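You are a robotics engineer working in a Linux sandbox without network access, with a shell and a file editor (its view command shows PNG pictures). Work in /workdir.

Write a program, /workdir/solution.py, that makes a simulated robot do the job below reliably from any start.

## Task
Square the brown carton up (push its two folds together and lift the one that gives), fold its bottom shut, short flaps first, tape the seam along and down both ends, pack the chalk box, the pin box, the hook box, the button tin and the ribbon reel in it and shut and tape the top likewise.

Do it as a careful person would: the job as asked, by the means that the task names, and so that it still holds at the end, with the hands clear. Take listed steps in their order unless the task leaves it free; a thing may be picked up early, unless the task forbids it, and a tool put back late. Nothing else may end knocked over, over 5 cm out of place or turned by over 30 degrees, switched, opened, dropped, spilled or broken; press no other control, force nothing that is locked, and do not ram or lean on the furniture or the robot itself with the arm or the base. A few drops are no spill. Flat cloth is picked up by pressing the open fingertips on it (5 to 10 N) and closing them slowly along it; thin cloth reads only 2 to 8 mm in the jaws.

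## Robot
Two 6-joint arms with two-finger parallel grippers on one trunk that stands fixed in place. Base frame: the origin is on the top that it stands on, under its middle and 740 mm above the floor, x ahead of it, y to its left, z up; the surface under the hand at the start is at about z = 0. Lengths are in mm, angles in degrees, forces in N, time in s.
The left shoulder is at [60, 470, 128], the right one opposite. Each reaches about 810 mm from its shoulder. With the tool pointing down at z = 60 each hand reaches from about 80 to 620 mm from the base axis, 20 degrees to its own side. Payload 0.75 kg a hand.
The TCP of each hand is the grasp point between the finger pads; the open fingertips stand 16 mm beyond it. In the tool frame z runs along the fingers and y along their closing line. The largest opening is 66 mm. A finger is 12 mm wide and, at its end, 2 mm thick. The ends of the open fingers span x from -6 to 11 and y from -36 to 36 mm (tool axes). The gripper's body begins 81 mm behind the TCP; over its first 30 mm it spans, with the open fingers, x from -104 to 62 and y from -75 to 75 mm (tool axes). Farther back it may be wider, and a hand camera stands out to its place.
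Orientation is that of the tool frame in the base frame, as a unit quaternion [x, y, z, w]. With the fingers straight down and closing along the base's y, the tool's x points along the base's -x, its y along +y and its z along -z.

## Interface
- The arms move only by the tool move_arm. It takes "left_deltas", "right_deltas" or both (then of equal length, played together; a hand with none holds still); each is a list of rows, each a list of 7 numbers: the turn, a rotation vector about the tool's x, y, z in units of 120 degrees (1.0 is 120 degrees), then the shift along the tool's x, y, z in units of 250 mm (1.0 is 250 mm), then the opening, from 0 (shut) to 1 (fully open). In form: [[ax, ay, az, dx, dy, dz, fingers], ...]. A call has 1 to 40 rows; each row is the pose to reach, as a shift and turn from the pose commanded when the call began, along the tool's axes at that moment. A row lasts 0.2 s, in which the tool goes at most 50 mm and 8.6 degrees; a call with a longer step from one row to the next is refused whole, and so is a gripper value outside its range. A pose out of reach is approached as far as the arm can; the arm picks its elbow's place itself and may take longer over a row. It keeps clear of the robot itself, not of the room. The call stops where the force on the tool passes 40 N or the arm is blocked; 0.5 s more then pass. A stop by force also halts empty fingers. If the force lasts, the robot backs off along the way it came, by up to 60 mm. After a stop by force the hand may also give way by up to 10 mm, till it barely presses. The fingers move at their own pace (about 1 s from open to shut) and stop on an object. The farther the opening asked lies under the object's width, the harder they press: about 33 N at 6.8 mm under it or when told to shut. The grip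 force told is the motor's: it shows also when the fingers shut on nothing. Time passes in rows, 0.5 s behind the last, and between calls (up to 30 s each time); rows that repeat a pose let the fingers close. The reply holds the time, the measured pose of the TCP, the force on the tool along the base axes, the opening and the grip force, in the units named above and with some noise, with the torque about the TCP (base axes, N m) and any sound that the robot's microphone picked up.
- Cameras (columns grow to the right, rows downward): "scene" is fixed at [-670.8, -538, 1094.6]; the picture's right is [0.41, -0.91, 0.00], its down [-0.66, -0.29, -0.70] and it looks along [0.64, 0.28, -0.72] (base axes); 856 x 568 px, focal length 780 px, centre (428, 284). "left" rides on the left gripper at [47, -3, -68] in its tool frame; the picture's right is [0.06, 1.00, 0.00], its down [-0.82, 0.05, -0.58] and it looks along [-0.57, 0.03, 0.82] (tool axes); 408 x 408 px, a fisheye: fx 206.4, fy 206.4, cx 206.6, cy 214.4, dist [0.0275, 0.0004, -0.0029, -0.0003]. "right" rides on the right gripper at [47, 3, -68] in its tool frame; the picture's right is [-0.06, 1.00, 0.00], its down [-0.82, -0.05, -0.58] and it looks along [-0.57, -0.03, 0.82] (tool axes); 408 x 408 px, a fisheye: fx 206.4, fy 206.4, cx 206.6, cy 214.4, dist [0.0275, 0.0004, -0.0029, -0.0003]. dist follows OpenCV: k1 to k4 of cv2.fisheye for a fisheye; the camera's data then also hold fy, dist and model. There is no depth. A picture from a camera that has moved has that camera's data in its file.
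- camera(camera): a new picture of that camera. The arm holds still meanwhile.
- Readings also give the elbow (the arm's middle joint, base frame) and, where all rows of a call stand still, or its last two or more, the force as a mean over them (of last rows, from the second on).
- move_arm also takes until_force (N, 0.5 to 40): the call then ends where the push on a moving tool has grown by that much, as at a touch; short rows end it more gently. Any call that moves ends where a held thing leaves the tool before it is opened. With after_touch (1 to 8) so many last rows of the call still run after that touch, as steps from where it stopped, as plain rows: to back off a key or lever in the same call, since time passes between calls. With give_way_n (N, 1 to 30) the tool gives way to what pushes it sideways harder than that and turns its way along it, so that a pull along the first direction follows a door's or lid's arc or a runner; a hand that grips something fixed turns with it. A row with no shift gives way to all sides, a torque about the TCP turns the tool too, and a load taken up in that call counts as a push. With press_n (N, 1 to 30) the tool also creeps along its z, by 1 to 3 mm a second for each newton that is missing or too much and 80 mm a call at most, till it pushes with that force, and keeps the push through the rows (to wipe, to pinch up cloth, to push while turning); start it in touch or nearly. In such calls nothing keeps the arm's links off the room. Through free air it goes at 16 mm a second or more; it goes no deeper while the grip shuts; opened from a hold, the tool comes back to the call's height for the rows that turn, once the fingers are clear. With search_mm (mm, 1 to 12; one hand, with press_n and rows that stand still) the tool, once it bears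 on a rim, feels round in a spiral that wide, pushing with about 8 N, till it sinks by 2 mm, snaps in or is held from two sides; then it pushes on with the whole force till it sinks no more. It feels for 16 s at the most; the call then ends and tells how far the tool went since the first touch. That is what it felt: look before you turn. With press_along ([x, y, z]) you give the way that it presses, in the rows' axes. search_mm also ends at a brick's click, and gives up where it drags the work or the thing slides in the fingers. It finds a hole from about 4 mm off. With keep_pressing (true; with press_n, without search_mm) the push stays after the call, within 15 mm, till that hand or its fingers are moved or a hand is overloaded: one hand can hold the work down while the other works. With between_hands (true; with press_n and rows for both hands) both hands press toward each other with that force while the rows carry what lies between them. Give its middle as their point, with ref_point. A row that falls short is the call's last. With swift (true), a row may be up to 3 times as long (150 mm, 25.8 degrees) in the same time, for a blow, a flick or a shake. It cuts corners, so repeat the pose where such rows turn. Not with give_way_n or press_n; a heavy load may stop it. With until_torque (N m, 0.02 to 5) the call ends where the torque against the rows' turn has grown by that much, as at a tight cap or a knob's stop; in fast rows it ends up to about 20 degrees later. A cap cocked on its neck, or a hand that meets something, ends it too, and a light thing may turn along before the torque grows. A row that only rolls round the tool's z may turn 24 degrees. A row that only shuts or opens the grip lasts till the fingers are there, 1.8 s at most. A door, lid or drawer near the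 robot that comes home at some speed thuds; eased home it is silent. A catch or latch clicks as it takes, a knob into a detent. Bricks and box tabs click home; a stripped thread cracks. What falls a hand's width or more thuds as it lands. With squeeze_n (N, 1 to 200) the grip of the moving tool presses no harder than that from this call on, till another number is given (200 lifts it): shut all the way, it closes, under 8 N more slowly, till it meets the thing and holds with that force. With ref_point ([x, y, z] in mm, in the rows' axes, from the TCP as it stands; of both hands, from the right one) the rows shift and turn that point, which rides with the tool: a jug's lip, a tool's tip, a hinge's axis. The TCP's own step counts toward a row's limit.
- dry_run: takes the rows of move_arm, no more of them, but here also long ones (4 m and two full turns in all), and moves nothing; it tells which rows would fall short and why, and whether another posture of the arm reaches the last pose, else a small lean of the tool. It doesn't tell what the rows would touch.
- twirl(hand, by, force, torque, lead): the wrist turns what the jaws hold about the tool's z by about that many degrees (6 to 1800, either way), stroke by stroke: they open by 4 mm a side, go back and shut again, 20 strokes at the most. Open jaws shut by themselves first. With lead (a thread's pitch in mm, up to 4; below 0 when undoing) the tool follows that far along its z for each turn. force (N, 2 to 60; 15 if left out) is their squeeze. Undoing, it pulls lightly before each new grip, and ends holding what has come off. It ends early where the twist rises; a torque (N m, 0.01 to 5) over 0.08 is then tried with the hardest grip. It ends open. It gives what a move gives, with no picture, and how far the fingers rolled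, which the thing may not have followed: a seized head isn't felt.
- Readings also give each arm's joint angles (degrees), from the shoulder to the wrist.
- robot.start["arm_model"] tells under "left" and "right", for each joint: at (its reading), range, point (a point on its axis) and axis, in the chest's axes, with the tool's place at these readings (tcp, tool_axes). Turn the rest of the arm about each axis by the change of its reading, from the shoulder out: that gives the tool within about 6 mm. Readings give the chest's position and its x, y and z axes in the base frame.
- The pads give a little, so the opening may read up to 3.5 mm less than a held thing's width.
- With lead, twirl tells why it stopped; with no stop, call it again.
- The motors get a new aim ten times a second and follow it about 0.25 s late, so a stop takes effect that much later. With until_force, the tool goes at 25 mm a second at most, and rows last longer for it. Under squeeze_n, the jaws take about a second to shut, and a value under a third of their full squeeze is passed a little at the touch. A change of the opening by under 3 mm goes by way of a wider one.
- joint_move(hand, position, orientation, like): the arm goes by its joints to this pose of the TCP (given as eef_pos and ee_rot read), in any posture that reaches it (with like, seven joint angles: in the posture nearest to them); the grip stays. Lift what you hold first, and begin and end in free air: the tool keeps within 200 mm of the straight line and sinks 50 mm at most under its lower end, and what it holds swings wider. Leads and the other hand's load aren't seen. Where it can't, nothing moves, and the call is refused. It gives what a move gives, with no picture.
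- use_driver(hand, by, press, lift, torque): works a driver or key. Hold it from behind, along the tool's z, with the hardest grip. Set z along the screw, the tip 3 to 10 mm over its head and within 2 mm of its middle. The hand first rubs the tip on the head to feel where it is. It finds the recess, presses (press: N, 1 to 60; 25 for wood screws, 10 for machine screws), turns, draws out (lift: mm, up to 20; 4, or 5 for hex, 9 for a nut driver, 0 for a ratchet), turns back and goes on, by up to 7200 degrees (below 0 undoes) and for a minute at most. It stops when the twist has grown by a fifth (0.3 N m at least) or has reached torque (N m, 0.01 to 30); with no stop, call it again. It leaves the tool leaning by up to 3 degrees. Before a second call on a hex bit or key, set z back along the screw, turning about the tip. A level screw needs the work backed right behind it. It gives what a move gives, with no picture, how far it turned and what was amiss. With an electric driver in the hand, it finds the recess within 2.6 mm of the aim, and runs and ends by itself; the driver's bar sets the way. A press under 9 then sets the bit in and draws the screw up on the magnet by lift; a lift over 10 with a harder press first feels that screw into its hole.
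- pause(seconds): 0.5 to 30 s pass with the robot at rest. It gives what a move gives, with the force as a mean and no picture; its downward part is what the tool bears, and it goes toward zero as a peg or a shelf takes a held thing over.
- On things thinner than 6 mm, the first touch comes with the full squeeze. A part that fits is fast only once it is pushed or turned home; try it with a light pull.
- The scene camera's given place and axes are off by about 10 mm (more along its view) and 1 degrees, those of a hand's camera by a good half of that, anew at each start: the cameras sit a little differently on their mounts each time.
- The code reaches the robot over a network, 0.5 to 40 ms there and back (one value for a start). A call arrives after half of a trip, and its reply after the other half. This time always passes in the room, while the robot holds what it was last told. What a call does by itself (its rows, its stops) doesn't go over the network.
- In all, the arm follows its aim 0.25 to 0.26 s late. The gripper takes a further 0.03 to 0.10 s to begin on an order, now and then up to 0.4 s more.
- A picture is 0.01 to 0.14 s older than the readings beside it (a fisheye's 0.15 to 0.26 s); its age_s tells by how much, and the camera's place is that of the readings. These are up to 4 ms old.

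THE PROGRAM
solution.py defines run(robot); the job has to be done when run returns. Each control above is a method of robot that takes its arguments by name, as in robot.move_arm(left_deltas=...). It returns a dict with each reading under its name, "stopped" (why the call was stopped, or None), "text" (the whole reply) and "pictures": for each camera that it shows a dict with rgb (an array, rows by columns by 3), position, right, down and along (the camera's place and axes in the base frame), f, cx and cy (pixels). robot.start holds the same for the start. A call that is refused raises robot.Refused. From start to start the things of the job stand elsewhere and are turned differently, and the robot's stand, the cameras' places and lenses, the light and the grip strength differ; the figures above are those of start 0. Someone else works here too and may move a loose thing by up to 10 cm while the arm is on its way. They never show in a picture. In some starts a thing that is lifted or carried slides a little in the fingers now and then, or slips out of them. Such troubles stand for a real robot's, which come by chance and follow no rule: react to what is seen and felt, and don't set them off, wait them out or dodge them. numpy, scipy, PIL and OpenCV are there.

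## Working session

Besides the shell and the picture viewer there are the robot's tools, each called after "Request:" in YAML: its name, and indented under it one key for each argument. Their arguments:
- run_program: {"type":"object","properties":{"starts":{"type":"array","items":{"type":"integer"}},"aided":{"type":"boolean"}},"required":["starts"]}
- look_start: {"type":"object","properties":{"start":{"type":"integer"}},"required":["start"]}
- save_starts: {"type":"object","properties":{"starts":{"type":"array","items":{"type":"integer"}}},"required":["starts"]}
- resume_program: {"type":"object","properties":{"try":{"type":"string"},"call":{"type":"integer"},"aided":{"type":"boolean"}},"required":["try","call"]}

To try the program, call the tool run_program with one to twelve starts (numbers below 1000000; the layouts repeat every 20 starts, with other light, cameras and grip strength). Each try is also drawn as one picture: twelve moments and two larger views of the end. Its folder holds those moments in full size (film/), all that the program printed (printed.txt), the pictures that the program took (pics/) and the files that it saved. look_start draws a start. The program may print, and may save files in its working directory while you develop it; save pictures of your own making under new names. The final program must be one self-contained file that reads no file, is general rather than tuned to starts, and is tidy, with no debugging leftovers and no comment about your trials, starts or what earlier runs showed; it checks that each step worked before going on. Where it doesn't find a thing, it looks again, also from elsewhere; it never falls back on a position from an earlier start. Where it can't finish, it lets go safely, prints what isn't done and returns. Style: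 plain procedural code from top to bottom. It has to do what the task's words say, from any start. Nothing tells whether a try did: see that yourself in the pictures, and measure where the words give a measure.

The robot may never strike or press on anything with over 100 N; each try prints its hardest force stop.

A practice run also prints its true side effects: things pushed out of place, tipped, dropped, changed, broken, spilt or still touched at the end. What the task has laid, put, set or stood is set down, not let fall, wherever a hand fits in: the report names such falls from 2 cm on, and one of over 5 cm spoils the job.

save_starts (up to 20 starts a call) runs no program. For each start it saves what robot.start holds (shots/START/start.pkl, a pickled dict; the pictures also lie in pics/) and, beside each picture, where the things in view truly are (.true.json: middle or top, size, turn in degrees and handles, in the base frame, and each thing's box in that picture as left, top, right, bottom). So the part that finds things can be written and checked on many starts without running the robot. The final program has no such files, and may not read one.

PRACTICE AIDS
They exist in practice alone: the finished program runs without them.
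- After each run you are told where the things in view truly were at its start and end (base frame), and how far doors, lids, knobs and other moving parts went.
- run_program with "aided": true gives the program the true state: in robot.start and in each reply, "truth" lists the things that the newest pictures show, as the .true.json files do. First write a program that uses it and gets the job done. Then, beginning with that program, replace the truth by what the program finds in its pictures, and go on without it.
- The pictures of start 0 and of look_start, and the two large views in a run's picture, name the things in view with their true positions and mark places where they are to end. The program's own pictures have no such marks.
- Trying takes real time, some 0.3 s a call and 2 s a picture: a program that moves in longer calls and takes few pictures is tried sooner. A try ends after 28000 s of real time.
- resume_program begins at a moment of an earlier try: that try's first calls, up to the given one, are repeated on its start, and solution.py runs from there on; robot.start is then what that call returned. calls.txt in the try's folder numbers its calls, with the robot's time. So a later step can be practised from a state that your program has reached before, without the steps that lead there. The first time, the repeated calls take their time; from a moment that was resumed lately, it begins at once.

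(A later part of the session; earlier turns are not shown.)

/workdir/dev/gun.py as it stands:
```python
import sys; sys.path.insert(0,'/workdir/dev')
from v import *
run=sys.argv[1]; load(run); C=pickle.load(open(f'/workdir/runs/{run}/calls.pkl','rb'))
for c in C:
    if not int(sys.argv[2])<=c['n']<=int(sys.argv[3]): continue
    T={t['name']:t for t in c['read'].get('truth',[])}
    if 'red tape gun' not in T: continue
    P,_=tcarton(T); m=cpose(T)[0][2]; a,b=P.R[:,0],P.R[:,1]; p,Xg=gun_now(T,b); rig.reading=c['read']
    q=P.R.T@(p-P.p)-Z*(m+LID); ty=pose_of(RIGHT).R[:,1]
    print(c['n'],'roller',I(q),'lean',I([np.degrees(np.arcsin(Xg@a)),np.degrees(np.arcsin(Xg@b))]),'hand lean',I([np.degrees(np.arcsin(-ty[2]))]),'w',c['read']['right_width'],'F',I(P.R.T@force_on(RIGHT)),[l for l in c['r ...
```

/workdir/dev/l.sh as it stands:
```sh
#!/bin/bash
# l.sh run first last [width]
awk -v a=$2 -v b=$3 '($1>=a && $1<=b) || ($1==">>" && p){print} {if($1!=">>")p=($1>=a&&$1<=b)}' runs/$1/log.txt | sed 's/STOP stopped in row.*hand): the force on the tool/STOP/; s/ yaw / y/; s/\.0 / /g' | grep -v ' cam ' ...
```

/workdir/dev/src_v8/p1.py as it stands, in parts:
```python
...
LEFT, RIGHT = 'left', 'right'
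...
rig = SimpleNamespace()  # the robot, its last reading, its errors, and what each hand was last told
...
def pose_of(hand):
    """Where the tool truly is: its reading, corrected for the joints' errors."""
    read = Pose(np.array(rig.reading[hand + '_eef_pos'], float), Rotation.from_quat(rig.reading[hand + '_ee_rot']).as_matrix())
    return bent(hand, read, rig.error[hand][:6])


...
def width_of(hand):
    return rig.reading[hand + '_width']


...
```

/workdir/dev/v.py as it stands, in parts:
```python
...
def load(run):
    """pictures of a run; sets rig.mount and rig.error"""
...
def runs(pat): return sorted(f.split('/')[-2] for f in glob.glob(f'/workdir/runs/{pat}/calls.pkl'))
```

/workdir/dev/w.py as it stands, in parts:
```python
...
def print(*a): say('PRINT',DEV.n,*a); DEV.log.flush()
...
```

```bash
cd /workdir && export OMP_NUM_THREADS=1; for r in "070_start142 284 312" "070_start142 407 432" "070_start154 311 338" "070_start157 277 300" "070_start157 399 422"; do echo == $r; python3 dev/gun.py $r | sed 's/  */ /g; s/heard://; s/hand lean/h/'; done
```

```text
== 070_start142 284 312
284 roller 3.4 -237.2 134.0 lean 28.3 -2.3 h 28.1 w 21.9 F 1.3 0.3 -3.1 []
285 roller 2.3 -236.5 134.3 lean 28.0 -2.2 h 28.2 w 21.9 F 0.3 0.7 -4.9 []
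286 roller 0.5 -235.9 133.8 lean 27.5 -2.1 h 28.2 w 21.9 F 0.4 -0.3 -3.6 []
287 roller 0.3 -236.5 133.8 lean 27.5 -2.1 h 28.2 w 21.9 F -0.2 -0.0 -3.4 []
288 roller -0.4 -237.2 133.8 lean 27.5 -2.2 h 28.2 w 21.9 F -0.3 1.1 -4.5 []
289 roller 0.2 -236.8 133.8 lean 27.5 -2.2 h 28.2 w 21.9 F 0.6 0.3 -4.1 []
290 roller 155.5 -16.7 -49.9 lean 14.7 -2.9 h 14.7 w 21.9 F -4.0 -3.3 -7.2 []
292 roller 142.3 -14.1 -51.3 lean 10.7 -2.4 h 10.9 w 21.9 F -4.3 -3.0 -7.4 []
293 roller 144.0 -7.0 -51.3 lean 10.9 -2.4 h 10.7 w 21.9 F -3.3 -2.6 -6.8 []
294 roller 126.0 -9.6 -48.4 lean 6.7 -2.6 h 6.7 w 21.9 F -3.6 -3.5 -7.3 []
295 roller 127.8 -7.0 -48.4 lean 6.7 -2.6 h 6.3 w 21.9 F -3.2 -4.0 -7.7 []
296 roller 127.3 -7.3 -58.3 lean 7.8 -3.5 h 5.5 w 21.9 F 9.7 5.0 0.0 []
297 roller 125.4 -1.0 -50.5 lean 9.3 -3.3 h 7.1 w 22.2 F 5.2 1.4 -6.1 []
298 roller 127.3 1.8 -32.4 lean 13.8 -3.2 h 11.1 w 22.2 F 9.2 5.4 0.2 []
299 roller 127.4 2.4 -17.2 lean 22.4 -3.4 h 19.7 w 22.2 F 7.7 3.6 0.2 []
300 roller 124.5 4.4 -0.5 lean 29.8 -3.8 h 26.9 w 22.2 F 5.2 4.8 -1.1 []
301 roller 122.9 -0.4 3.3 lean 29.6 -4.3 h 26.8 w 22.2 F 2.6 1.1 -6.1 []
302 roller 117.0 -0.3 11.5 lean 28.3 -4.1 h 26.7 w 21.8 F 0.5 -0.5 -4.7 []
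304 roller 91.8 1.6 13.1 lean 19.6 -2.1 h 19.6 w 21.7 F -2.4 -2.6 -3.6 []
305 roller 92.1 2.2 9.1 lean 15.2 -1.0 h 14.8 w 21.7 F -1.9 -3.3 2.0 [' rip']
306 roller 91.9 1.9 9.0 lean 12.6 -0.4 h 12.1 w 21.7 F -1.2 -0.5 9.6 []
307 roller 68.3 -2.1 9.1 lean 13.1 -0.6 h 12.5 w 21.7 F 3.6 2.1 16.0 [' rip']
308 roller 34.6 -2.9 8.8 lean 11.9 -0.9 h 12.1 w 21.7 F 3.9 2.4 13.1 [' rip']
309 roller 33.0 -2.1 8.8 lean 11.8 -1.4 h 11.9 w 21.7 F 2.6 1.8 12.1 [' rip']
310 roller 33.0 -2.1 8.8 lean 11.8 -1.4 h 11.9 w 21.7 F 2.2 2.0 11.7 []
311 roller 33.1 -2.1 8.8 lean 11.8 -1.4 h 11.9 w 21.7 F 2.8 0.7 12.3 []
312 roller 33.1 -2.6 8.8 lean 11.8 -1.5 h 11.9 w 21.7 F 2.2 0.3 11.5 []
== 070_start142 407 432
407 roller 150.0 -7.6 -54.9 lean 14.9 -2.2 h 14.9 w 21.6 F -5.0 -3.3 -7.0 []
409 roller 134.2 -6.7 -53.3 lean 10.9 -2.4 h 11.0 w 21.6 F -5.2 -3.7 -6.4 []
410 roller 129.0 -12.1 -51.5 lean 9.5 -2.6 h 7.6 w 21.7 F -1.5 -3.3 -7.4 []
411 roller 126.9 -2.4 -51.6 lean 8.2 -2.3 h 6.8 w 21.6 F -2.9 -4.5 -7.4 []
412 roller 126.5 -1.0 -61.3 lean 10.6 -2.9 h 5.8 w 22.6 F 10.8 5.5 -0.3 []
413 roller 128.5 -0.2 -51.8 lean 12.6 -3.4 h 7.1 w 22.6 F 5.2 0.1 -6.0 []
414 roller 126.4 2.2 -34.3 lean 15.9 -3.6 h 11.0 w 22.6 F 11.0 5.3 0.4 [' rip']
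415 roller 126.0 5.4 -18.8 lean 24.6 -3.1 h 19.7 w 22.6 F 7.6 4.7 -0.7 []
416 roller 124.4 7.7 -2.0 lean 32.1 -2.8 h 27.1 w 22.6 F 4.7 4.9 -0.8 []
417 roller 124.2 5.0 -0.3 lean 32.5 -2.8 h 27.4 w 22.6 F 5.3 4.5 0.1 []
418 roller 120.4 0.1 3.9 lean 32.0 -3.4 h 26.9 w 22.6 F 2.0 -0.1 -5.1 []
419 roller 105.4 3.0 9.4 lean 27.8 -2.6 h 26.9 w 21.8 F 0.4 0.2 -4.6 []
421 roller 87.7 2.0 9.2 lean 20.9 -1.6 h 21.0 w 21.8 F -2.5 -2.2 -1.7 [' snap, rip']
422 roller 88.4 2.2 9.4 lean 17.5 -0.9 h 17.0 w 21.8 F -1.2 -1.5 7.0 []
423 roller 87.9 3.3 9.2 lean 15.5 0.2 h 14.2 w 21.9 F -0.6 -0.3 13.9 []
424 roller 87.8 3.3 9.3 lean 15.6 0.8 h 13.5 w 21.9 F 1.0 1.8 13.0 []
425 roller 66.1 -8.3 9.1 lean 15.4 -0.4 h 13.7 w 21.9 F 3.7 2.3 15.6 [' rip']
426 roller 37.7 -6.2 9.1 lean 15.2 -1.0 h 13.1 w 21.9 F 2.9 1.1 12.9 [' rip']
427 roller 36.9 -6.4 9.0 lean 15.1 -1.5 h 13.1 w 21.9 F 2.8 0.6 12.1 []
428 roller 38.2 -6.7 9.3 lean 15.6 -1.7 h 13.1 w 21.9 F 2.6 1.6 12.9 []
429 roller 38.2 -6.7 9.3 lean 15.6 -1.7 h 13.1 w 21.9 F 1.9 1.3 12.5 []
430 roller 38.1 -7.2 9.3 lean 15.6 -1.7 h 13.1 w 21.9 F 3.2 0.7 12.1 []
431 roller 38.1 -7.2 9.3 lean 15.6 -1.7 h 13.1 w 21.9 F 2.6 0.9 12.4 []
432 roller 38.1 -7.2 9.3 lean 15.6 -1.7 h 13.1 w 21.9 F 2.1 0.9 11.3 []
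== 070_start154 311 338
311 roller 1.5 -233.4 134.9 lean 27.0 -0.8 h 27.6 w 21.8 F 0.3 -0.5 -5.2 []
312 roller 3.0 -233.4 135.4 lean 27.3 -0.8 h 27.6 w 21.8 F -0.6 -1.0 -5.7 []
313 roller 2.5 -233.3 135.4 lean 27.3 -0.8 h 27.7 w 21.8 F 0.4 -0.5 -4.2 []
314 roller 3.0 -232.7 135.4 lean 27.3 -0.8 h 27.7 w 21.8 F 0.3 0.6 -5.2 []
315 roller 2.6 -230.1 136.6 lean 27.5 -0.2 h 27.9 w 21.8 F -0.3 -0.1 -6.5 []
316 roller 141.6 -1.0 -50.3 lean 14.5 -1.5 h 14.7 w 21.8 F -4.4 -3.2 -7.6 []
318 roller 132.5 4.4 -51.3 lean 10.9 1.9 h 10.9 w 21.8 F -3.2 -0.9 -4.2 []
319 roller 125.1 -5.2 -50.7 lean 8.5 1.2 h 7.2 w 21.9 F 0.8 -0.1 -5.3 []
320 roller 124.7 -1.3 -51.7 lean 7.8 0.8 h 6.5 w 21.9 F -1.5 -3.7 -6.9 []
321 roller 124.9 2.6 -51.7 lean 7.8 0.8 h 6.5 w 21.9 F -1.9 -4.3 -7.9 []
322 roller 126.6 3.0 -61.6 lean 10.2 0.1 h 5.5 w 22.6 F 10.1 2.4 -2.4 []
323 roller 125.0 5.1 -51.1 lean 12.2 0.2 h 7.0 w 22.8 F 8.7 2.4 -3.3 []
324 roller 125.0 6.9 -33.5 lean 16.0 -0.2 h 10.9 w 22.8 F 9.0 4.0 -1.0 [' rip']
325 roller 125.3 8.8 -19.3 lean 24.4 -0.2 h 19.2 w 22.8 F 8.1 3.6 -2.1 []
326 roller 125.5 11.0 -0.7 lean 32.4 0.5 h 26.7 w 22.8 F 4.6 3.4 -1.0 []
327 roller 121.3 10.6 0.8 lean 32.1 1.3 h 27.1 w 22.8 F 5.2 3.0 -1.3 []
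328 roller 119.1 5.7 3.6 lean 32.0 0.7 h 26.6 w 22.8 F 2.4 0.7 -5.0 []
329 roller 114.1 5.3 9.6 lean 30.8 0.9 h 26.7 w 22.5 F 1.4 0.3 -4.5 []
331 roller 75.5 5.8 12.5 lean 17.7 0.1 h 17.2 w 21.7 F -1.6 -3.2 -4.8 []
332 roller 70.9 4.3 8.8 lean 12.2 0.2 h 12.3 w 21.7 F -1.7 -1.8 2.9 [' snap, rip']
333 roller 71.7 3.8 8.3 lean 9.6 0.9 h 9.1 w 21.7 F -0.9 -0.4 10.8 []
334 roller 44.7 -2.6 8.3 lean 8.9 0.4 h 9.1 w 21.7 F 4.0 1.3 15.2 [' rip']
335 roller 15.2 -4.3 8.2 lean 8.8 -0.1 h 8.6 w 21.7 F 3.4 2.0 12.9 [' rip']
336 roller 10.2 -6.8 8.3 lean 7.9 -1.2 h 8.2 w 21.7 F 2.8 1.1 11.9 []
337 roller 10.2 -6.8 8.3 lean 7.9 -1.2 h 8.2 w 21.7 F 3.1 0.7 12.0 []
338 roller 10.2 -6.8 8.3 lean 7.9 -1.2 h 8.2 w 21.7 F 3.5 1.1 11.0 []
== 070_start157 277 300
277 roller 149.4 -12.7 -45.0 lean 14.9 -2.0 h 14.4 w 21.7 F -4.5 -2.9 -6.8 []
279 roller 135.9 -10.0 -48.3 lean 11.1 -1.7 h 11.1 w 21.7 F -1.2 -1.1 -4.8 []
280 roller 136.8 -7.3 -48.4 lean 10.9 -1.7 h 10.8 w 21.7 F -4.7 -4.1 -7.0 []
281 roller 127.7 -10.7 -45.6 lean 8.9 -1.8 h 7.0 w 21.8 F -0.3 -3.6 -6.9 []
282 roller 124.9 -7.4 -45.6 lean 7.5 -2.1 h 6.5 w 21.8 F -2.0 -3.7 -7.1 []
283 roller 126.8 -4.0 -53.4 lean 9.8 -2.6 h 5.9 w 22.0 F 11.7 5.2 -1.0 [' rip']
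284 roller 126.1 -1.6 -47.1 lean 11.5 -2.4 h 7.2 w 22.4 F 7.2 1.8 -4.9 []
285 roller 125.2 0.5 -29.7 lean 15.3 -2.7 h 11.0 w 22.4 F 9.9 5.0 -0.5 [' rip']
286 roller 126.5 3.0 -13.0 lean 24.5 -2.4 h 19.9 w 22.5 F 8.1 4.0 -1.5 []
287 roller 118.9 6.3 2.2 lean 30.5 -2.3 h 27.3 w 21.8 F 5.8 3.7 -0.3 []
288 roller 118.3 -0.1 2.1 lean 30.3 -2.9 h 27.5 w 21.8 F 4.3 3.9 0.1 []
289 roller 117.3 -4.0 6.1 lean 30.3 -2.9 h 27.1 w 21.8 F 1.7 0.4 -5.3 []
291 roller 81.2 -2.1 11.3 lean 18.5 -2.2 h 18.1 w 21.8 F -2.0 -4.2 -7.5 []
292 roller 80.8 -0.1 8.6 lean 14.2 -0.6 h 13.6 w 21.8 F -2.0 -3.1 1.9 [' snap, rip']
293 roller 78.3 -0.1 8.5 lean 10.8 0.2 h 10.7 w 21.8 F -2.0 -1.1 9.4 []
294 roller 55.8 -4.3 8.7 lean 11.5 0.0 h 11.0 w 21.8 F 3.6 2.5 13.6 [' rip']
295 roller 26.4 -5.9 8.7 lean 11.5 0.0 h 10.8 w 21.8 F 3.4 2.4 13.2 [' rip']
296 roller 23.1 -7.7 8.6 lean 10.9 -1.6 h 10.6 w 21.8 F 2.3 0.3 11.4 []
297 roller 23.1 -7.7 8.6 lean 10.9 -1.6 h 10.6 w 21.8 F 1.6 1.0 11.2 []
298 roller 23.1 -7.7 8.6 lean 10.9 -1.6 h 10.6 w 21.8 F 2.4 1.6 11.1 []
299 roller 23.1 -7.7 8.6 lean 10.9 -1.6 h 10.6 w 21.8 F 1.9 0.4 10.8 []
300 roller 23.5 -6.4 8.6 lean 11.0 -1.1 h 10.6 w 21.8 F 1.5 0.7 10.8 []
== 070_start157 399 422
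399 roller 147.6 -8.3 -47.0 lean 15.1 -1.6 h 15.0 w 21.5 F -4.3 -3.1 -6.7 []
401 roller 132.3 -5.2 -48.4 lean 11.0 -1.2 h 11.0 w 21.5 F -4.8 -3.2 -6.4 []
402 roller 125.9 -10.4 -47.6 lean 8.9 -1.9 h 7.3 w 21.8 F -1.4 -3.7 -7.9 []
403 roller 127.2 -5.6 -47.6 lean 8.9 -1.9 h 6.9 w 21.8 F -0.3 -3.7 -5.6 []
404 roller 125.3 -3.8 -57.2 lean 10.6 -2.9 h 6.0 w 22.3 F 6.3 1.3 -4.8 [' rip']
405 roller 125.9 -0.3 -49.9 lean 12.2 -2.7 h 7.0 w 22.5 F 5.7 0.9 -6.1 []
406 roller 127.7 2.7 -30.7 lean 17.0 -2.6 h 11.3 w 22.5 F 9.7 4.9 0.0 [' rip']
407 roller 127.2 5.9 -13.5 lean 25.7 -2.2 h 20.2 w 22.5 F 8.4 4.8 -0.6 []
408 roller 118.3 6.3 2.7 lean 31.4 -2.1 h 27.5 w 22.5 F 4.0 4.4 -1.4 []
409 roller 119.1 2.8 3.5 lean 31.8 -2.2 h 27.7 w 22.2 F 5.4 5.1 0.0 []
410 roller 114.0 -1.5 8.2 lean 30.4 -2.5 h 27.2 w 22.1 F 1.2 -0.6 -4.8 []
412 roller 73.8 1.8 11.7 lean 18.0 -1.0 h 17.7 w 21.7 F -3.4 -3.9 -8.9 [' rip']
413 roller 75.1 1.4 9.4 lean 13.9 -0.7 h 13.4 w 21.7 F -0.6 -1.7 2.5 [' rip']
414 roller 73.8 1.7 9.5 lean 10.9 0.6 h 10.5 w 21.7 F 0.4 -0.3 11.4 []
415 roller 52.6 -4.7 8.7 lean 11.7 0.5 h 11.0 w 21.7 F 3.8 2.3 14.6 [' rip']
416 roller 20.2 -5.0 8.5 lean 10.8 -0.5 h 10.3 w 21.7 F 3.1 3.0 12.9 [' rip']
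417 roller 20.1 -4.8 8.7 lean 11.2 -1.3 h 10.0 w 21.7 F 2.8 2.2 11.7 []
418 roller 17.8 -4.4 8.6 lean 10.7 -1.2 h 10.0 w 21.7 F 2.8 1.7 11.3 []
419 roller 17.7 -4.6 8.6 lean 10.7 -1.2 h 10.0 w 21.7 F 2.6 1.5 11.1 []
420 roller 16.8 -4.6 8.5 lean 10.5 -1.2 h 10.0 w 21.7 F 2.8 2.0 11.3 []
421 roller 16.9 -4.1 8.5 lean 10.5 -1.1 h 10.0 w 21.7 F 1.5 1.7 11.3 []
422 roller 16.3 -6.4 8.6 lean 10.3 -1.7 h 10.0 w 21.7 F 2.8 1.6 10.6 []
```

```bash
cd /workdir && export OMP_NUM_THREADS=1; for r in "070_start140 329 352" "070_start145 314 342" "070_start147 246 272" "070_start151 276 300" "070_start148 841 862" ; do echo == $r; python3 dev/gun.py $r | sed 's/  */ /g; s/heard://; s/hand lean/h/' | awk '$3>50'; done
```

```text
== 070_start140 329 352
334 roller 141.6 -5.0 -51.3 lean 14.3 -1.7 h 14.7 w 21.4 F -4.7 -4.1 -7.0 []
336 roller 127.4 -5.3 -51.5 lean 10.3 -1.9 h 10.8 w 21.4 F -4.9 -3.7 -7.9 []
337 roller 126.1 -11.5 -49.6 lean 9.1 -2.1 h 7.8 w 21.4 F -0.5 -3.8 -8.5 [' rip']
338 roller 125.4 -6.2 -49.6 lean 8.3 -2.0 h 7.3 w 21.4 F 0.0 -4.3 -8.9 []
339 roller 126.2 -2.7 -53.4 lean 10.1 -2.4 h 6.9 w 21.8 F 10.0 3.7 -1.4 []
340 roller 124.0 -1.6 -49.1 lean 11.3 -3.3 h 8.0 w 22.2 F 11.3 3.6 -1.7 []
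341 roller 125.9 5.8 -32.5 lean 15.7 -2.5 h 12.0 w 22.2 F 10.7 5.1 -1.5 [' rip']
342 roller 125.2 4.1 -15.6 lean 23.9 -2.7 h 20.4 w 22.2 F 9.1 5.2 -0.8 [' rip']
343 roller 122.2 8.4 3.1 lean 32.2 -2.6 h 27.8 w 22.2 F 4.1 4.0 -0.7 []
344 roller 120.3 3.6 2.4 lean 31.8 -2.5 h 28.1 w 22.2 F 5.8 4.0 -0.3 []
345 roller 117.9 0.8 7.7 lean 31.4 -2.4 h 27.9 w 22.2 F 2.7 1.3 -5.3 [' rip']
347 roller 77.0 6.0 12.4 lean 18.9 -0.8 h 18.4 w 21.8 F -2.7 -4.4 -2.8 [' rip']
348 roller 77.6 2.7 8.8 lean 14.8 -0.4 h 13.5 w 21.8 F -0.6 -1.7 4.8 []
349 roller 77.5 4.1 8.8 lean 12.0 1.5 h 10.7 w 21.8 F -0.4 -0.6 13.1 []
350 roller 50.1 -0.1 8.6 lean 11.3 1.1 h 10.2 w 21.8 F 4.2 2.2 15.9 [' rip']
== 070_start145 314 342
314 roller 146.0 -11.1 -47.0 lean 14.9 -2.2 h 14.7 w 21.7 F -4.0 -2.6 -6.6 []
316 roller 133.5 -8.5 -47.3 lean 11.1 -1.9 h 11.1 w 21.7 F -4.6 -3.5 -7.2 []
317 roller 126.4 -12.6 -42.6 lean 8.9 -2.0 h 7.8 w 21.8 F -1.3 -4.2 -7.3 [' rip']
318 roller 124.8 -8.5 -44.6 lean 7.6 -2.3 h 7.1 w 21.8 F -1.3 -4.0 -7.7 []
319 roller 124.8 -3.6 -48.6 lean 9.1 -2.0 h 6.9 w 21.8 F 10.6 3.2 -0.5 []
320 roller 125.3 -1.7 -45.3 lean 10.7 -2.4 h 7.8 w 22.0 F 6.0 1.5 -6.3 []
321 roller 126.9 1.0 -27.7 lean 15.3 -3.0 h 11.8 w 22.0 F 10.2 4.5 -0.4 [' rip']
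322 roller 126.1 2.9 -12.2 lean 23.3 -3.0 h 20.3 w 22.0 F 8.0 3.8 -1.4 [' rip']
323 roller 118.1 7.9 2.5 lean 30.0 -2.5 h 27.2 w 22.0 F 5.7 3.8 -0.3 []
324 roller 119.7 2.4 5.6 lean 31.3 -2.8 h 27.7 w 22.0 F 5.1 4.7 -0.2 []
325 roller 114.7 0.4 9.2 lean 30.4 -2.6 h 27.1 w 22.0 F 1.7 0.5 -4.1 []
327 roller 76.6 -1.0 11.9 lean 18.1 -1.7 h 17.9 w 22.0 F -2.3 -3.5 -8.1 []
328 roller 75.9 -0.7 9.4 lean 13.9 -0.8 h 13.3 w 22.0 F -2.7 -3.4 0.9 [' rip']
329 roller 75.7 0.2 8.5 lean 11.0 0.0 h 10.5 w 22.0 F -1.3 -1.8 8.7 []
330 roller 52.8 -5.0 8.6 lean 11.5 -0.2 h 10.9 w 22.0 F 3.7 1.9 14.9 [' rip']
== 070_start147 246 272
246 roller 150.7 -7.9 -45.9 lean 15.0 -2.1 h 14.4 w 21.7 F -4.6 -3.1 -7.2 []
248 roller 135.6 1.4 -65.5 lean 10.1 1.7 h 9.3 w 21.7 F 5.2 2.2 -1.5 []
249 roller 126.8 -5.5 -53.6 lean 8.3 2.2 h 6.9 w 21.7 F -0.0 -3.0 -6.7 []
250 roller 125.8 -0.4 -52.6 lean 7.6 1.8 h 6.4 w 21.7 F -1.3 -3.4 -6.7 []
251 roller 124.9 -0.5 -59.7 lean 8.7 0.9 h 5.8 w 21.8 F 10.3 4.1 -1.3 []
252 roller 126.7 3.3 -55.5 lean 11.1 0.8 h 7.0 w 22.2 F 6.8 0.3 -6.5 []
253 roller 126.1 6.0 -38.2 lean 14.6 0.5 h 10.8 w 22.2 F 10.5 4.2 -2.7 [' rip']
254 roller 126.4 6.7 -22.6 lean 23.2 0.2 h 19.3 w 22.2 F 8.5 3.9 -2.5 [' rip']
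255 roller 125.2 11.2 -7.9 lean 30.5 1.0 h 26.8 w 22.2 F 5.8 4.6 -2.2 []
256 roller 120.5 9.5 2.1 lean 30.5 1.0 h 26.9 w 22.2 F 3.0 0.3 -4.4 []
257 roller 119.0 7.8 6.1 lean 30.5 1.0 h 26.7 w 22.2 F 2.5 1.5 -4.7 []
259 roller 76.5 8.7 10.8 lean 17.9 -1.6 h 17.6 w 21.6 F -2.8 -3.1 -8.6 []
260 roller 78.7 8.7 9.1 lean 18.4 -1.1 h 17.5 w 21.6 F 2.9 3.4 3.0 [' rip']
261 roller 79.8 1.7 9.0 lean 18.2 -1.6 h 17.4 w 21.6 F 3.0 4.0 2.6 []
262 roller 78.1 -4.7 8.6 lean 14.3 -0.6 h 13.0 w 21.6 F -2.0 -2.4 4.0 []
263 roller 77.4 -1.8 8.6 lean 11.1 0.2 h 10.3 w 21.6 F -0.5 -1.7 11.9 []
264 roller 56.6 -3.0 8.7 lean 11.7 0.0 h 10.6 w 21.6 F 3.6 1.3 14.8 [' rip']
== 070_start151 276 300
276 roller 148.4 -8.9 -53.5 lean 13.6 -2.0 h 14.0 w 21.7 F -3.7 -2.7 -6.6 []
278 roller 136.2 -9.3 -54.3 lean 10.4 -2.3 h 10.8 w 21.7 F -4.3 -4.0 -8.6 []
279 roller 135.8 -6.3 -55.5 lean 9.6 -2.2 h 10.2 w 21.7 F -4.0 -2.0 -6.8 []
280 roller 126.4 -7.6 -51.5 lean 7.4 -2.2 h 6.7 w 21.7 F -1.8 -4.0 -7.2 []
281 roller 126.1 -3.4 -52.5 lean 6.9 -2.1 h 6.0 w 21.7 F -3.0 -4.3 -8.6 []
282 roller 125.3 -4.4 -61.5 lean 8.0 -3.0 h 5.2 w 21.8 F 9.6 3.6 -2.5 []
283 roller 127.2 -2.2 -52.3 lean 10.5 -3.0 h 6.8 w 22.0 F 9.2 2.3 -2.9 []
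284 roller 127.3 4.3 -35.2 lean 14.2 -2.7 h 10.6 w 22.0 F 10.4 5.3 -0.6 [' rip']
285 roller 125.3 5.3 -20.1 lean 22.5 -2.8 h 19.3 w 22.0 F 8.9 4.9 -1.2 []
286 roller 125.8 6.1 -4.4 lean 30.0 -2.5 h 26.7 w 22.0 F 5.8 4.8 -1.2 []
287 roller 121.6 1.7 2.5 lean 29.9 -3.1 h 26.4 w 22.0 F 2.7 0.7 -5.8 []
289 roller 85.1 6.8 9.4 lean 18.9 -0.8 h 18.3 w 22.0 F -2.4 -3.5 -4.4 []
290 roller 86.9 3.2 9.1 lean 15.4 -0.6 h 14.3 w 22.0 F -1.4 -2.2 6.4 [' rip']
291 roller 84.8 4.2 8.9 lean 15.0 0.2 h 14.1 w 22.0 F 4.1 3.0 12.3 []
292 roller 83.9 1.2 9.0 lean 12.5 1.4 h 11.6 w 22.0 F -1.3 -1.1 12.4 []
293 roller 61.1 -6.4 8.9 lean 12.4 0.8 h 11.7 w 22.0 F 3.9 1.9 16.7 [' rip']
== 070_start148 841 862
845 roller 143.8 -9.5 -45.5 lean 13.8 -0.8 h 14.4 w 22.0 F -3.0 -3.1 -5.9 []
847 roller 131.0 -9.6 -47.5 lean 10.4 -1.3 h 10.7 w 22.0 F -4.6 -2.7 -6.2 []
848 roller 131.8 -2.2 -47.5 lean 10.5 -0.7 h 10.5 w 22.0 F -3.6 -3.0 -7.3 []
849 roller 124.0 -7.4 -43.6 lean 7.8 -1.3 h 7.3 w 21.6 F 1.7 -2.5 -4.3 []
850 roller 124.4 -2.5 -44.6 lean 7.6 -1.3 h 6.7 w 21.6 F -0.7 -2.6 -5.3 []
851 roller 125.7 -0.4 -48.5 lean 9.7 -1.7 h 6.1 w 21.9 F 9.6 3.0 -3.1 [' rip']
852 roller 124.4 -0.9 -41.1 lean 11.5 -2.1 h 7.4 w 22.6 F 8.2 2.8 -3.9 [' rip']
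853 roller 125.4 4.3 -25.5 lean 15.7 -1.8 h 11.5 w 22.6 F 9.0 4.6 -2.4 []
854 roller 124.1 4.9 -10.5 lean 24.0 -1.8 h 19.9 w 22.6 F 7.6 4.0 -2.7 [' rip']
855 roller 117.9 10.2 3.4 lean 30.6 -1.2 h 26.8 w 22.5 F 3.1 2.4 -2.8 []
856 roller 118.2 5.3 5.0 lean 31.0 -1.3 h 27.0 w 22.5 F 4.1 3.9 -1.9 []
857 roller 112.4 -1.1 8.6 lean 30.1 -1.7 h 26.6 w 22.5 F 1.6 1.4 -5.8 []
859 roller 73.0 4.2 10.9 lean 16.7 -0.3 h 16.9 w 21.5 F -2.3 -2.0 -4.9 []
860 roller 73.4 5.2 8.9 lean 12.1 0.2 h 12.3 w 21.5 F -2.2 -2.5 2.6 [' snap, rip']
861 roller 75.8 3.4 8.4 lean 9.7 0.7 h 9.4 w 21.5 F -0.7 -1.7 10.3 []
862 roller 52.0 2.8 8.5 lean 9.9 1.8 h 9.6 w 21.5 F 3.4 1.4 12.1 [' rip']
```

```bash
cd /workdir && export OMP_NUM_THREADS=1; for r in "070_start151 312 335" "070_start158 785 808" ; do echo == $r; python3 dev/gun.py $r | sed 's/  */ /g; s/heard://; s/hand lean/h/'; done; dev/l.sh 070_start151 326 336 150; dev/l.sh 070_start158 802 810 150
```

```text
== 070_start151 312 335
312 roller -152.3 3.0 -26.7 lean 52.2 -1.3 h 53.7 w 21.9 F 0.9 -0.6 -4.3 []
313 roller -147.4 8.6 -33.0 lean 52.8 -0.7 h 53.6 w 21.9 F -0.1 0.9 -2.3 []
315 roller -124.4 -1.9 -24.0 lean 56.7 -1.8 h 57.6 w 21.9 F -2.5 3.9 -3.8 []
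316 roller -125.2 4.4 -23.8 lean 54.2 -0.3 h 56.8 w 21.9 F -5.8 2.5 -3.6 []
317 roller -124.7 4.3 -23.9 lean 50.7 0.1 h 56.0 w 22.7 F -7.4 2.8 -2.4 [' rip']
318 roller -124.6 3.8 -29.4 lean 49.5 0.8 h 55.3 w 22.8 F -9.5 2.6 -2.9 []
319 roller -124.0 -0.7 -34.8 lean 49.4 0.1 h 55.1 w 22.9 F -10.3 4.3 -4.1 []
320 roller -124.2 -1.3 -40.6 lean 49.1 0.2 h 54.9 w 22.9 F -9.6 2.2 -2.7 []
321 roller -125.1 -1.7 -44.2 lean 48.9 -0.0 h 54.8 w 22.9 F -9.6 2.2 -2.7 [' rip']
322 roller -123.5 0.0 -46.4 lean 49.2 0.7 h 54.7 w 22.9 F -8.5 0.7 -1.4 []
323 roller -125.1 -0.0 -51.8 lean 48.7 0.7 h 54.6 w 22.9 F -9.1 -0.1 -2.3 []
324 roller -125.3 -3.5 -52.1 lean 43.0 -0.9 h 49.0 w 22.9 F -7.0 1.3 -6.0 []
325 roller -127.2 -4.0 -50.3 lean 38.9 -2.0 h 45.0 w 22.9 F -7.5 0.3 -7.5 [' snap']
326 roller -153.3 -21.6 -35.6 lean 42.3 -2.1 h 47.9 w 22.7 F 1.9 -1.8 -6.1 []
327 roller -154.4 -87.4 57.5 lean 42.8 -2.1 h 48.3 w 22.7 F 0.0 0.5 -5.6 []
328 roller -154.2 -88.9 58.2 lean 42.8 -2.1 h 48.4 w 22.7 F 0.3 0.2 -5.8 []
== 070_start158 785 808
785 roller -141.1 -0.7 -23.2 lean 49.9 -0.0 h 50.8 w 21.8 F -0.9 0.2 -2.4 []
786 roller -141.6 1.4 -27.2 lean 49.9 -0.0 h 51.1 w 21.8 F 0.9 -2.1 -3.8 []
787 roller -143.4 5.3 -28.9 lean 49.7 -0.1 h 51.0 w 21.8 F 1.0 -2.4 -3.9 []
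788 roller -147.7 4.0 -19.1 lean 56.1 -0.6 h 57.1 w 21.8 F 1.7 -2.5 -4.4 []
789 roller -145.3 9.6 -24.6 lean 55.6 0.0 h 56.9 w 21.8 F 0.5 -0.9 -2.9 []
791 roller -126.2 0.1 -23.0 lean 58.1 -0.1 h 59.0 w 21.8 F -1.9 4.1 -4.8 []
792 roller -126.4 1.6 -23.3 lean 55.4 0.1 h 57.9 w 21.9 F -5.3 2.9 -3.4 []
793 roller -125.6 1.7 -25.1 lean 51.4 1.1 h 57.1 w 22.8 F -6.3 3.4 -3.6 [' rip']
794 roller -126.1 -3.4 -32.5 lean 49.5 0.7 h 56.8 w 23.7 F -7.8 3.6 -4.8 []
795 roller -125.6 -6.9 -35.7 lean 49.4 0.1 h 56.7 w 23.7 F -9.0 3.0 -3.7 []
796 roller -124.8 -8.1 -38.7 lean 49.4 0.1 h 56.4 w 23.7 F -7.9 1.3 -3.5 []
797 roller -124.1 -9.3 -41.7 lean 49.4 0.1 h 56.2 w 23.7 F -7.5 1.3 -2.1 [' rip']
798 roller -125.7 -9.1 -45.1 lean 48.9 -0.0 h 56.2 w 23.7 F -6.8 -0.4 -2.2 []
799 roller -124.1 -7.5 -49.3 lean 49.2 0.7 h 56.2 w 23.7 F -6.9 -0.1 -0.8 []
800 roller -125.6 -11.0 -51.6 lean 43.6 -0.5 h 50.8 w 24.0 F -6.5 1.3 -6.7 [' snap, rip']
801 roller -126.1 -10.9 -48.9 lean 40.0 -1.2 h 47.0 w 24.0 F -6.0 0.6 -7.7 [' snap']
802 roller -157.1 -28.8 -34.2 lean 42.5 -1.7 h 49.7 w 23.7 F 0.9 -1.4 -5.6 []
803 roller -156.7 -95.7 55.6 lean 43.2 -2.4 h 49.8 w 23.7 F -0.1 0.2 -6.4 []
804 roller -157.8 -95.2 55.8 lean 42.8 -2.2 h 49.8 w 23.7 F -0.3 1.1 -6.3 []
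805 roller 65.1 -316.4 14.1 lean -55.9 -30.4 h 24.8 w 0.1 F -0.2 0.1 0.6 [' thud']
806 roller 65.1 -316.4 14.1 lean -55.9 -30.4 h 24.8 w 14.2 F 0.1 0.9 1.3 []
807 roller 65.1 -316.4 14.1 lean -55.9 -30.4 h 24.7 w 14.2 F 0.6 -0.8 1.6 []
808 roller 65.1 -316.4 14.1 lean -55.9 -30.4 h 24.6 w 14.2 F 0.0 0.0 0.5 []
326 tape_seam t521 r -39,-106,302 e -48,-30,-20 F 2,-1,-6 w23 | c 206,-22,121 y16 v 0,0,-100 bB=90 fB=90 lB=91 lW=91 rB=92  
327 tape_seam t523 r -24,-170,394 e 16,-65,72 F 0,0,-6 w23 | c 206,-22,121 y16 v 0,0,-100 bB=90 fB=90 lB=91 lW=91 rB=92  
328 tape_seam t525 l 250,95,258 e 78,43,90 F -2,2,-1 w30 | c 205,-21,122 y16 v 0,0,-100 bB=90 fB=90 lB=91 lW=91 rB=92  
329 tape_seam t528 r 211,-257,494 e 232,-84,82 F 0,0,-1 w0 | c 205,-21,122 y16 v 0,0,-100 bB=90 fB=90 lB=91 lW=91 rB=92  heard: thud
>> !329 tape_seam None heard: thud
>> whole True
>> 276-330 tape_seam t528 c 205,-21,122 y16 v 0,0,-100 bB=90 fB=90 lB=91 lW=91 rB=92
331 put_back t529 r 211,-258,494 e 4,2,-9 F 0,0,-2 w0 | c 205,-21,122 y16 v 0,0,-100 bB=90 fB=90 lB=91 lW=91 rB=92 STOP stopped in row 1 (right hand):
>> !331 put_back stopped in row 1 (right hand): the held thing left the tool; the commanded pose is now the measured one 
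>> PRINT 331 Setback: stopped in row 1 (right hand): the held thing left the tool; the commanded pose is now the measured one.
332 withdraw t531 l 250,94,259 e 0,0,0 F -1,1,0 w44 | r 211,-257,494 e 0,0,0 F -1,0,-2 w14 | c 205,-21,122 y16 v 0,0,-100 bB=90 fB=90 lB=91 lW=91 rB=9
333 withdraw t531 l 250,95,272 e 0,0,14 F 0,0,-2 w44 | c 205,-21,122 y16 v 0,0,-100 bB=90 fB=90 lB=91 lW=91 rB=92  
334 withdraw t536 l 260,220,297 e 11,126,18 F 0,1,-2 w44 | c 205,-21,122 y15 v 0,0,-100 bB=90 fB=90 lB=91 lW=91 rB=92  
335 withdraw t536 r 211,-258,512 e 0,0,19 F -1,-1,-3 w14 | c 205,-21,122 y15 v 0,0,-100 bB=90 fB=90 lB=91 lW=91 rB=92  
336 withdraw t537 r 211,-258,513 e 0,0,-1 F 0,-1,-3 w14 | c 205,-21,122 y15 v 0,0,-100 bB=90 fB=90 lB=91 lW=91 rB=92  
802 tape_seam t1350 r -45,-101,224 e -49,-30,-17 F 1,-1,-6 w24 | c 204,-26,47 y13 v 0,0,100 bT=90 fT=90 lT=91 lW=92 rT=91  
803 tape_seam t1352 r -32,-164,312 e 13,-65,72 F 0,0,-6 w24 | c 204,-26,47 y13 v 0,0,100 bT=90 fT=90 lT=91 lW=92 rT=91  
804 tape_seam t1353 l 251,89,179 e 79,42,85 F 0,-1,-3 w30 | c 204,-26,47 y13 v 0,0,100 bT=90 fT=90 lT=91 lW=92 rT=91  
805 tape_seam t1356 r 174,-239,374 e 203,-72,44 F 0,0,1 w0 | c 204,-26,47 y13 v 0,0,100 bT=90 fT=90 lT=91 lW=92 rT=91 STOP stopped in row 13 (right ha
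>> !805 tape_seam stopped in row 13 (right hand): the held thing left the tool; the commanded pose is now the measured one heard: thud
>> PRINT 805 Setback: stopped in row 13 (right hand): the held thing left the tool; the commanded pose is now the measured one.
806 withdraw t1358 l 251,89,180 e 0,0,0 F 0,0,0 w44 | r 175,-239,373 e 1,0,-2 F 0,1,1 w14 | c 204,-26,47 y13 v 0,0,100 bT=90 fT=90 lT=91 lW=92 rT=91  
807 withdraw t1359 l 252,89,242 e 1,0,62 F 1,-1,-1 w44 | c 204,-26,47 y13 v 0,0,100 bT=90 fT=90 lT=91 lW=92 rT=91  
808 withdraw t1364 l 261,219,295 e 10,130,45 F 0,0,-3 w44 | c 204,-26,47 y13 v 0,0,100 bT=90 fT=90 lT=91 lW=92 rT=91  
809 withdraw t1364 r 174,-240,387 e 0,-1,13 F 0,-2,-2 w14 | c 204,-26,47 y13 v 0,0,100 bT=90 fT=90 lT=91 lW=92 rT=91  
810 withdraw t1365 r 174,-240,387 e 0,-1,-7 F -1,-1,-2 w14 | c 204,-26,47 y13 v 0,0,100 bT=90 fT=90 lT=91 lW=92 rT=91  
```

```bash
cd /workdir && export OMP_NUM_THREADS=1; cat > dev/gun7.py <<'E'
"""handle & centre of the gun in the tool frame at the start of taping, before and after the last swing"""
import sys,re; sys.path.insert(0,'/workdir/dev')
from v import *
for run in runs(sys.argv[1]):
    m,rig.error=pickle.load(open(f'/workdir/runs/{run}/rig.pkl','rb'))
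    C=pickle.load(open(f'/workdir/runs/{run}/calls.pkl','rb'))
    idx=[i for i,c in enumerate(C) if c['label'].endswith('tape_seam')]
    groups=np.split(idx,np.where(np.diff(idx)>8)[0]+1)
    for g in groups:
        if len(g)<5: continue
        out=f"{run[9:]}@{C[g[0]]['n']}:"
        for i in (g[0],g[-3],g[-1]):
            c=C[i]; T={t['name']:t for t in c['read'].get('truth',[])}; rig.reading=c['read']; P=pose_of(RIGHT)
            if 'red tape gun' in T:
                t=T['red tape gun']; f=lambda p:','.join(f'{x:.0f}' for x in (np.array(p)-P.p)@P.R)
                out+=f"  H {f(t['handles'][0]):11s} C {f(t['centre']):12s} w{width_of(RIGHT):.1f} g{c['read']['right_grip_force']:.0f} |"
            else: out+=f"  w{width_of(RIGHT):.1f} |"
        print(out)
E
python3 dev/gun7.py '070*'; grep -hE "left the tool|thud" runs/06[679]*/log.txt | grep '>> !' | cut -c1-120; grep -lE "left the tool|thud" runs/06[679]*/log.txt
```

```text
140@329:  H -26,-0,-41  C 28,-17,35    w21.4 g32 |  H -26,-4,-43  C 30,-12,34    w22.4 g33 |  H -26,-5,-40  C 29,-14,38    w22.4 g33 |
140@766:  H -28,3,-40   C 28,-14,34    w21.8 g33 |  H -24,-4,-43  C 34,-11,33    w22.5 g33 |  H -25,-5,-39  C 33,-13,36    w22.7 g33 |
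141@402:  H -34,10,-43  C 21,-7,33     w21.8 g32 |  H -34,3,-42   C 22,-4,34     w22.7 g32 |  H -33,6,-41   C 23,-5,36     w22.3 g32 |
142@284:  H -29,4,-41   C 27,-14,33    w21.9 g22 |  H -31,-3,-37  C 31,-6,34     w24.6 g23 |  H -28,-3,-39  C 32,-7,35     w23.8 g22 |
142@407:  H -26,3,-39   C 31,-14,36    w21.6 g21 |  H -29,-2,-37  C 29,-9,38     w22.6 g22 |  H -28,-2,-37  C 30,-9,38     w22.6 g22 |
142@527:  H -26,3,-39   C 31,-14,35    w22.0 g22 |  H -29,-2,-37  C 33,-8,36     w23.4 g22 |  H -26,-2,-37  C 34,-8,37     w23.1 g21 |
144@284:  H -26,-2,-40  C 29,-19,35    w21.7 g27 |  H -24,-8,-37  C 33,-16,39    w22.9 g27 |  H -25,-9,-38  C 32,-17,38    w22.9 g27 |
144@659:  H -25,-2,-38  C 30,-20,37    w21.5 g26 |  H -24,-8,-34  C 34,-15,41    w23.2 g27 |  H -23,-8,-35  C 32,-16,41    w22.7 g27 |
144@786:  H -25,-2,-39  C 29,-19,36    w21.8 g26 |  H -24,-8,-36  C 33,-16,40    w23.1 g27 |  H -25,-8,-37  C 32,-15,40    w23.1 g27 |
144@905:  H -22,-2,-35  C 34,-20,41    w21.5 g26 |  H -20,-8,-30  C 39,-14,44    w23.2 g27 |  H -20,-7,-31  C 36,-15,44    w23.1 g26 |
145@314:  H -25,1,-47   C 32,-16,27    w21.7 g32 |  H -21,-7,-46  C 37,-14,30    w23.0 g32 |  H -22,-7,-45  C 36,-14,30    w22.7 g32 |
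145@686:  H -23,1,-42   C 31,-16,35    w21.7 g31 |  H -20,-3,-40  C 35,-16,36    w21.7 g32 |  H -20,-3,-39  C 34,-16,38    w21.7 g32 |
147@246:  H -32,1,-38   C 24,-17,38    w21.7 g32 |  H -24,-6,-38  C 31,-14,40    w22.5 g33 |  H -28,-7,-35  C 28,-16,41    w22.5 g34 |
147@724:  H -30,0,-38   C 26,-17,37    w22.1 g32 |  H -23,-6,-38  C 33,-14,38    w22.7 g33 |  H -27,-8,-36  C 30,-16,40    w22.6 g33 |
148@287:  H -29,7,-48   C 28,-10,27    w21.7 g24 |  H -29,-10,-42 C 33,-15,31    w22.9 g24 |  H -26,1,-45   C 30,-6,31     w22.6 g24 |
148@434:  H -28,7,-48   C 28,-10,28    w21.4 g24 |  H -28,-10,-43 C 32,-15,32    w23.3 g24 |  H -26,1,-45   C 31,-5,31     w23.0 g24 |
148@841:  H -28,7,-48   C 28,-9,27     w22.0 g24 |  H -29,-10,-43 C 30,-14,31    w23.2 g24 |  H -27,1,-45   C 30,-6,31     w22.9 g24 |
148@979:  H -29,8,-48   C 27,-10,27    w21.5 g24 |  H -30,-9,-42  C 29,-14,32    w23.1 g24 |  H -28,1,-44   C 29,-6,32     w23.0 g24 |
151@276:  H -22,2,-32   C 34,-14,44    w21.7 g30 |  H -25,-3,-33  C 31,-11,43    w22.7 g32 |  w0.1 |
154@311:  H -23,-5,-44  C 33,-21,31    w21.8 g23 |  H -21,-11,-42 C 37,-16,33    w23.3 g23 |  H -20,-12,-41 C 36,-18,34    w23.3 g23 |
154@439:  H -24,-4,-43  C 33,-21,33    w21.9 g23 |  H -21,-10,-41 C 36,-17,35    w23.3 g23 |  H -20,-11,-41 C 36,-18,36    w23.2 g24 |
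154@562:  H -23,-4,-43  C 34,-21,31    w22.0 g23 |  H -28,-12,-34 C 46,-13,25    w24.2 g23 |  H -19,-10,-41 C 40,-19,33    w22.7 g24 |
156@299:  H -30,3,-44   C 24,-15,33    w22.1 g33 |  H -27,-2,-40  C 28,-12,36    w22.6 g33 |  H -27,-2,-39  C 28,-13,38    w22.3 g33 |
156@671:  H -30,2,-43   C 25,-15,32    w21.9 g32 |  H -29,-3,-42  C 27,-12,35    w22.7 g33 |  H -28,-3,-41  C 27,-13,36    w22.0 g33 |
157@277:  H -26,3,-47   C 29,-15,28    w21.7 g25 |  H -26,-6,-45  C 30,-14,32    w23.0 g26 |  H -26,-2,-45  C 31,-11,32    w22.6 g25 |
157@399:  H -27,2,-46   C 26,-15,32    w21.5 g25 |  H -26,-7,-41  C 27,-14,37    w22.7 g25 |  H -26,-2,-42  C 28,-10,36    w22.7 g25 |
157@824:  H -27,2,-45   C 28,-15,31    w21.8 g25 |  H -26,-6,-42  C 29,-14,36    w22.9 g25 |  H -25,0,-42   C 29,-12,35    w21.8 g25 |
158@245:  H -26,0,-45   C 31,-16,29    w22.0 g24 |  H -30,-6,-38  C 38,-10,27    w23.7 g23 |  H -24,-4,-42  C 35,-12,32    w22.8 g23 |
158@621:  H -25,-0,-43  C 31,-17,32    w21.8 g23 |  H -27,-6,-37  C 37,-11,33    w23.9 g23 |  H -23,-5,-40  C 34,-11,35    w23.0 g23 |
158@747:  H -25,0,-44   C 31,-17,31    w21.8 g23 |  H -25,-6,-41  C 35,-12,34    w23.7 g23 |  H 236,-149,393 C 254,-74,338  w0.1 g18 |
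>> !329 tape_seam stopped in row 19 (right hand): the held thing left the tool; the commanded pose is now the measured o
>> !295 take_gun/see_grip stopped in row 1 (right hand): the held thing left the tool; the commanded pose is now the mea
>> !263 take_gun/see_grip stopped in row 1 (right hand): the held thing left the tool; the commanded pose is now the mea
>> !237 take_gun stopped in row 9 (right hand): the held thing left the tool; the commanded pose is now the measured one
runs/066_start100/log.txt
runs/066_start119/log.txt
runs/067_start103/log.txt
runs/067_start105/log.txt
runs/067_start108/log.txt
runs/069_start132/log.txt
```

```bash
cd /workdir && export OMP_NUM_THREADS=1; grep -E "left the tool|thud" runs/06[679]*/log.txt | grep -v '>> PRINT' | cut -c1-220; for r in 067_start103 067_start105 067_start108 066_start100; do grep -B4 -m1 "left the tool" runs/$r/log.txt | cut -c1-130; done
```

```text
runs/066_start100/log.txt:324 tape_seam t596 r -28,-68,278 e 37,5,3 F 11,3,6 w28 | in -607,-436,-661 yaw 73.0   heard: snap, thud, thud
runs/066_start119/log.txt:265 take_gun t474 r 137,-720,288 e 2,0,-11 F 0,-1,-2 w0 | c 202,-20,121 yaw 16 v 0,0,-100 bB=90 fB=90 lB=92 lW=92  heard: thud
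runs/066_start119/log.txt:266 tape_seam t475 r 138,-720,290 e -101,-449,-183 F 0,0,0 w0 | c 202,-20,122 yaw 16 v 0,0,-100 bB=88 fB=89 lB=92 lW=92 STOP stopped in row 1 (right hand): the held thing left the tool; 
runs/066_start119/log.txt:<run_path>.Trouble: the arm was stopped: stopped in row 1 (right hand): the held thing left the tool; the commanded pose is now the measured one
runs/067_start103/log.txt:329 tape_seam t582 r 204,-250,470 e 241,-79,93 F 2,0,2 w0 | c 204,-25,122 yaw 15 v 0,0,-100 bB=90 fB=91 lB=95 lW=91 rB=98 STOP stopped in row 19 (right hand): the held thing left the tool heard:
runs/067_start103/log.txt:>> !329 tape_seam stopped in row 19 (right hand): the held thing left the tool; the commanded pose is now the measured one heard: thud
runs/067_start105/log.txt:295 see_grip t604 r 121,-684,174 e 1,2,-5 F 0,-1,1 w0 | in 203,-16,161 yaw -165.0 bB=88 fB=90 lB=91 rB=90 STOP stopped in row 1 (right hand): the held thing left the tool; 
runs/067_start105/log.txt:>> !295 take_gun/see_grip stopped in row 1 (right hand): the held thing left the tool; the commanded pose is now the measured one 
runs/067_start108/log.txt:263 see_grip t467 r 111,-661,176 e 0,3,-3 F 0,0,2 w0 | in 199,-22,161 yaw -166.0 bB=78 fB=81 lB=92 rB=91 STOP stopped in row 1 (right hand): the held thing left the tool; 
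runs/067_start108/log.txt:>> !263 take_gun/see_grip stopped in row 1 (right hand): the held thing left the tool; the commanded pose is now the measured one 
runs/069_start132/log.txt:237 take_gun t392 r 94,-678,129 e 0,4,100 F -1,-1,1 w0 | c 203,-21,121 yaw 14 v 0,0,-100 bB=89 fB=90 lB=92 lW=91 rB=92 STOP stopped in row 9 (right hand): the held thing left the tool; 
runs/069_start132/log.txt:>> !237 take_gun stopped in row 9 (right hand): the held thing left the tool; the commanded pose is now the measured one 
325 tape_seam t572 r -19,-76,261 e -5,0,-14 F -6,-1,-7 w24 | c 206,-34,121 yaw 15 v 0,0,-100 bB=90 fB=91 fT=-10 lB=96 lW=91 rB=98 
326 tape_seam t574 r -50,-103,270 e -44,-29,-17 F 2,-1,-5 w22 | c 206,-34,121 yaw 15 v 0,0,-100 bB=90 fB=91 fT=-10 lB=95 lW=91 rB=
327 tape_seam t576 r -37,-167,357 e 18,-65,70 F 0,0,-6 w22 | c 206,-34,121 yaw 15 v 0,0,-100 bB=90 fB=91 fT=-10 lB=95 lW=91 rB=98 
328 tape_seam t578 l 253,87,255 e 80,42,93 F -1,2,-1 w30 | c 204,-25,122 yaw 15 v 0,0,-100 bB=90 fB=91 lB=95 lW=91 rB=98  
329 tape_seam t582 r 204,-250,470 e 241,-79,93 F 2,0,2 w0 | c 204,-25,122 yaw 15 v 0,0,-100 bB=90 fB=91 lB=95 lW=91 rB=98 STOP sto
292 take_gun t600 r 121,-686,28 e 1,0,-1 F 0,0,4 w22 | in 203,-16,161 yaw -165.0 bB=89 fB=91 lB=94 rB=95  
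293 take_gun t602 r 121,-684,171 e 1,2,142 F 0,0,-1 w0 | in 203,-16,161 yaw -165.0 bB=89 fB=91 lB=94 rB=95  
294 take_gun/see_grip cam right in 203,-16,161 yaw -165.0 bB=89 fB=91 lB=94 rB=95
>>   294 grip m0.19 val 11,3 roller 111,30,134 err -21,31,136 roller err -40,9,114
295 see_grip t604 r 121,-684,174 e 1,2,-5 F 0,-1,1 w0 | in 203,-16,161 yaw -165.0 bB=88 fB=90 lB=91 rB=90 STOP stopped in row 1 (r
260 take_gun t462 r 110,-663,27 e 0,1,-2 F -1,-3,-1 w22 | in 199,-22,161 yaw -166.0 bB=80 fB=82 lB=92 rB=91  
261 take_gun t465 r 111,-660,173 e 1,4,144 F 1,0,-2 w0 | in 199,-22,161 yaw -166.0 bB=80 fB=82 lB=92 rB=91  
262 take_gun/see_grip cam right in 199,-22,161 yaw -166.0 bB=80 fB=82 lB=92 rB=91
>>   262 grip m0.10 val -3,0 roller 138,31,98 err 65,36,146 roller err 66,40,154
263 see_grip t467 r 111,-661,176 e 0,3,-3 F 0,0,2 w0 | in 199,-22,161 yaw -166.0 bB=78 fB=81 lB=92 rB=91 STOP stopped in row 1 (ri
```

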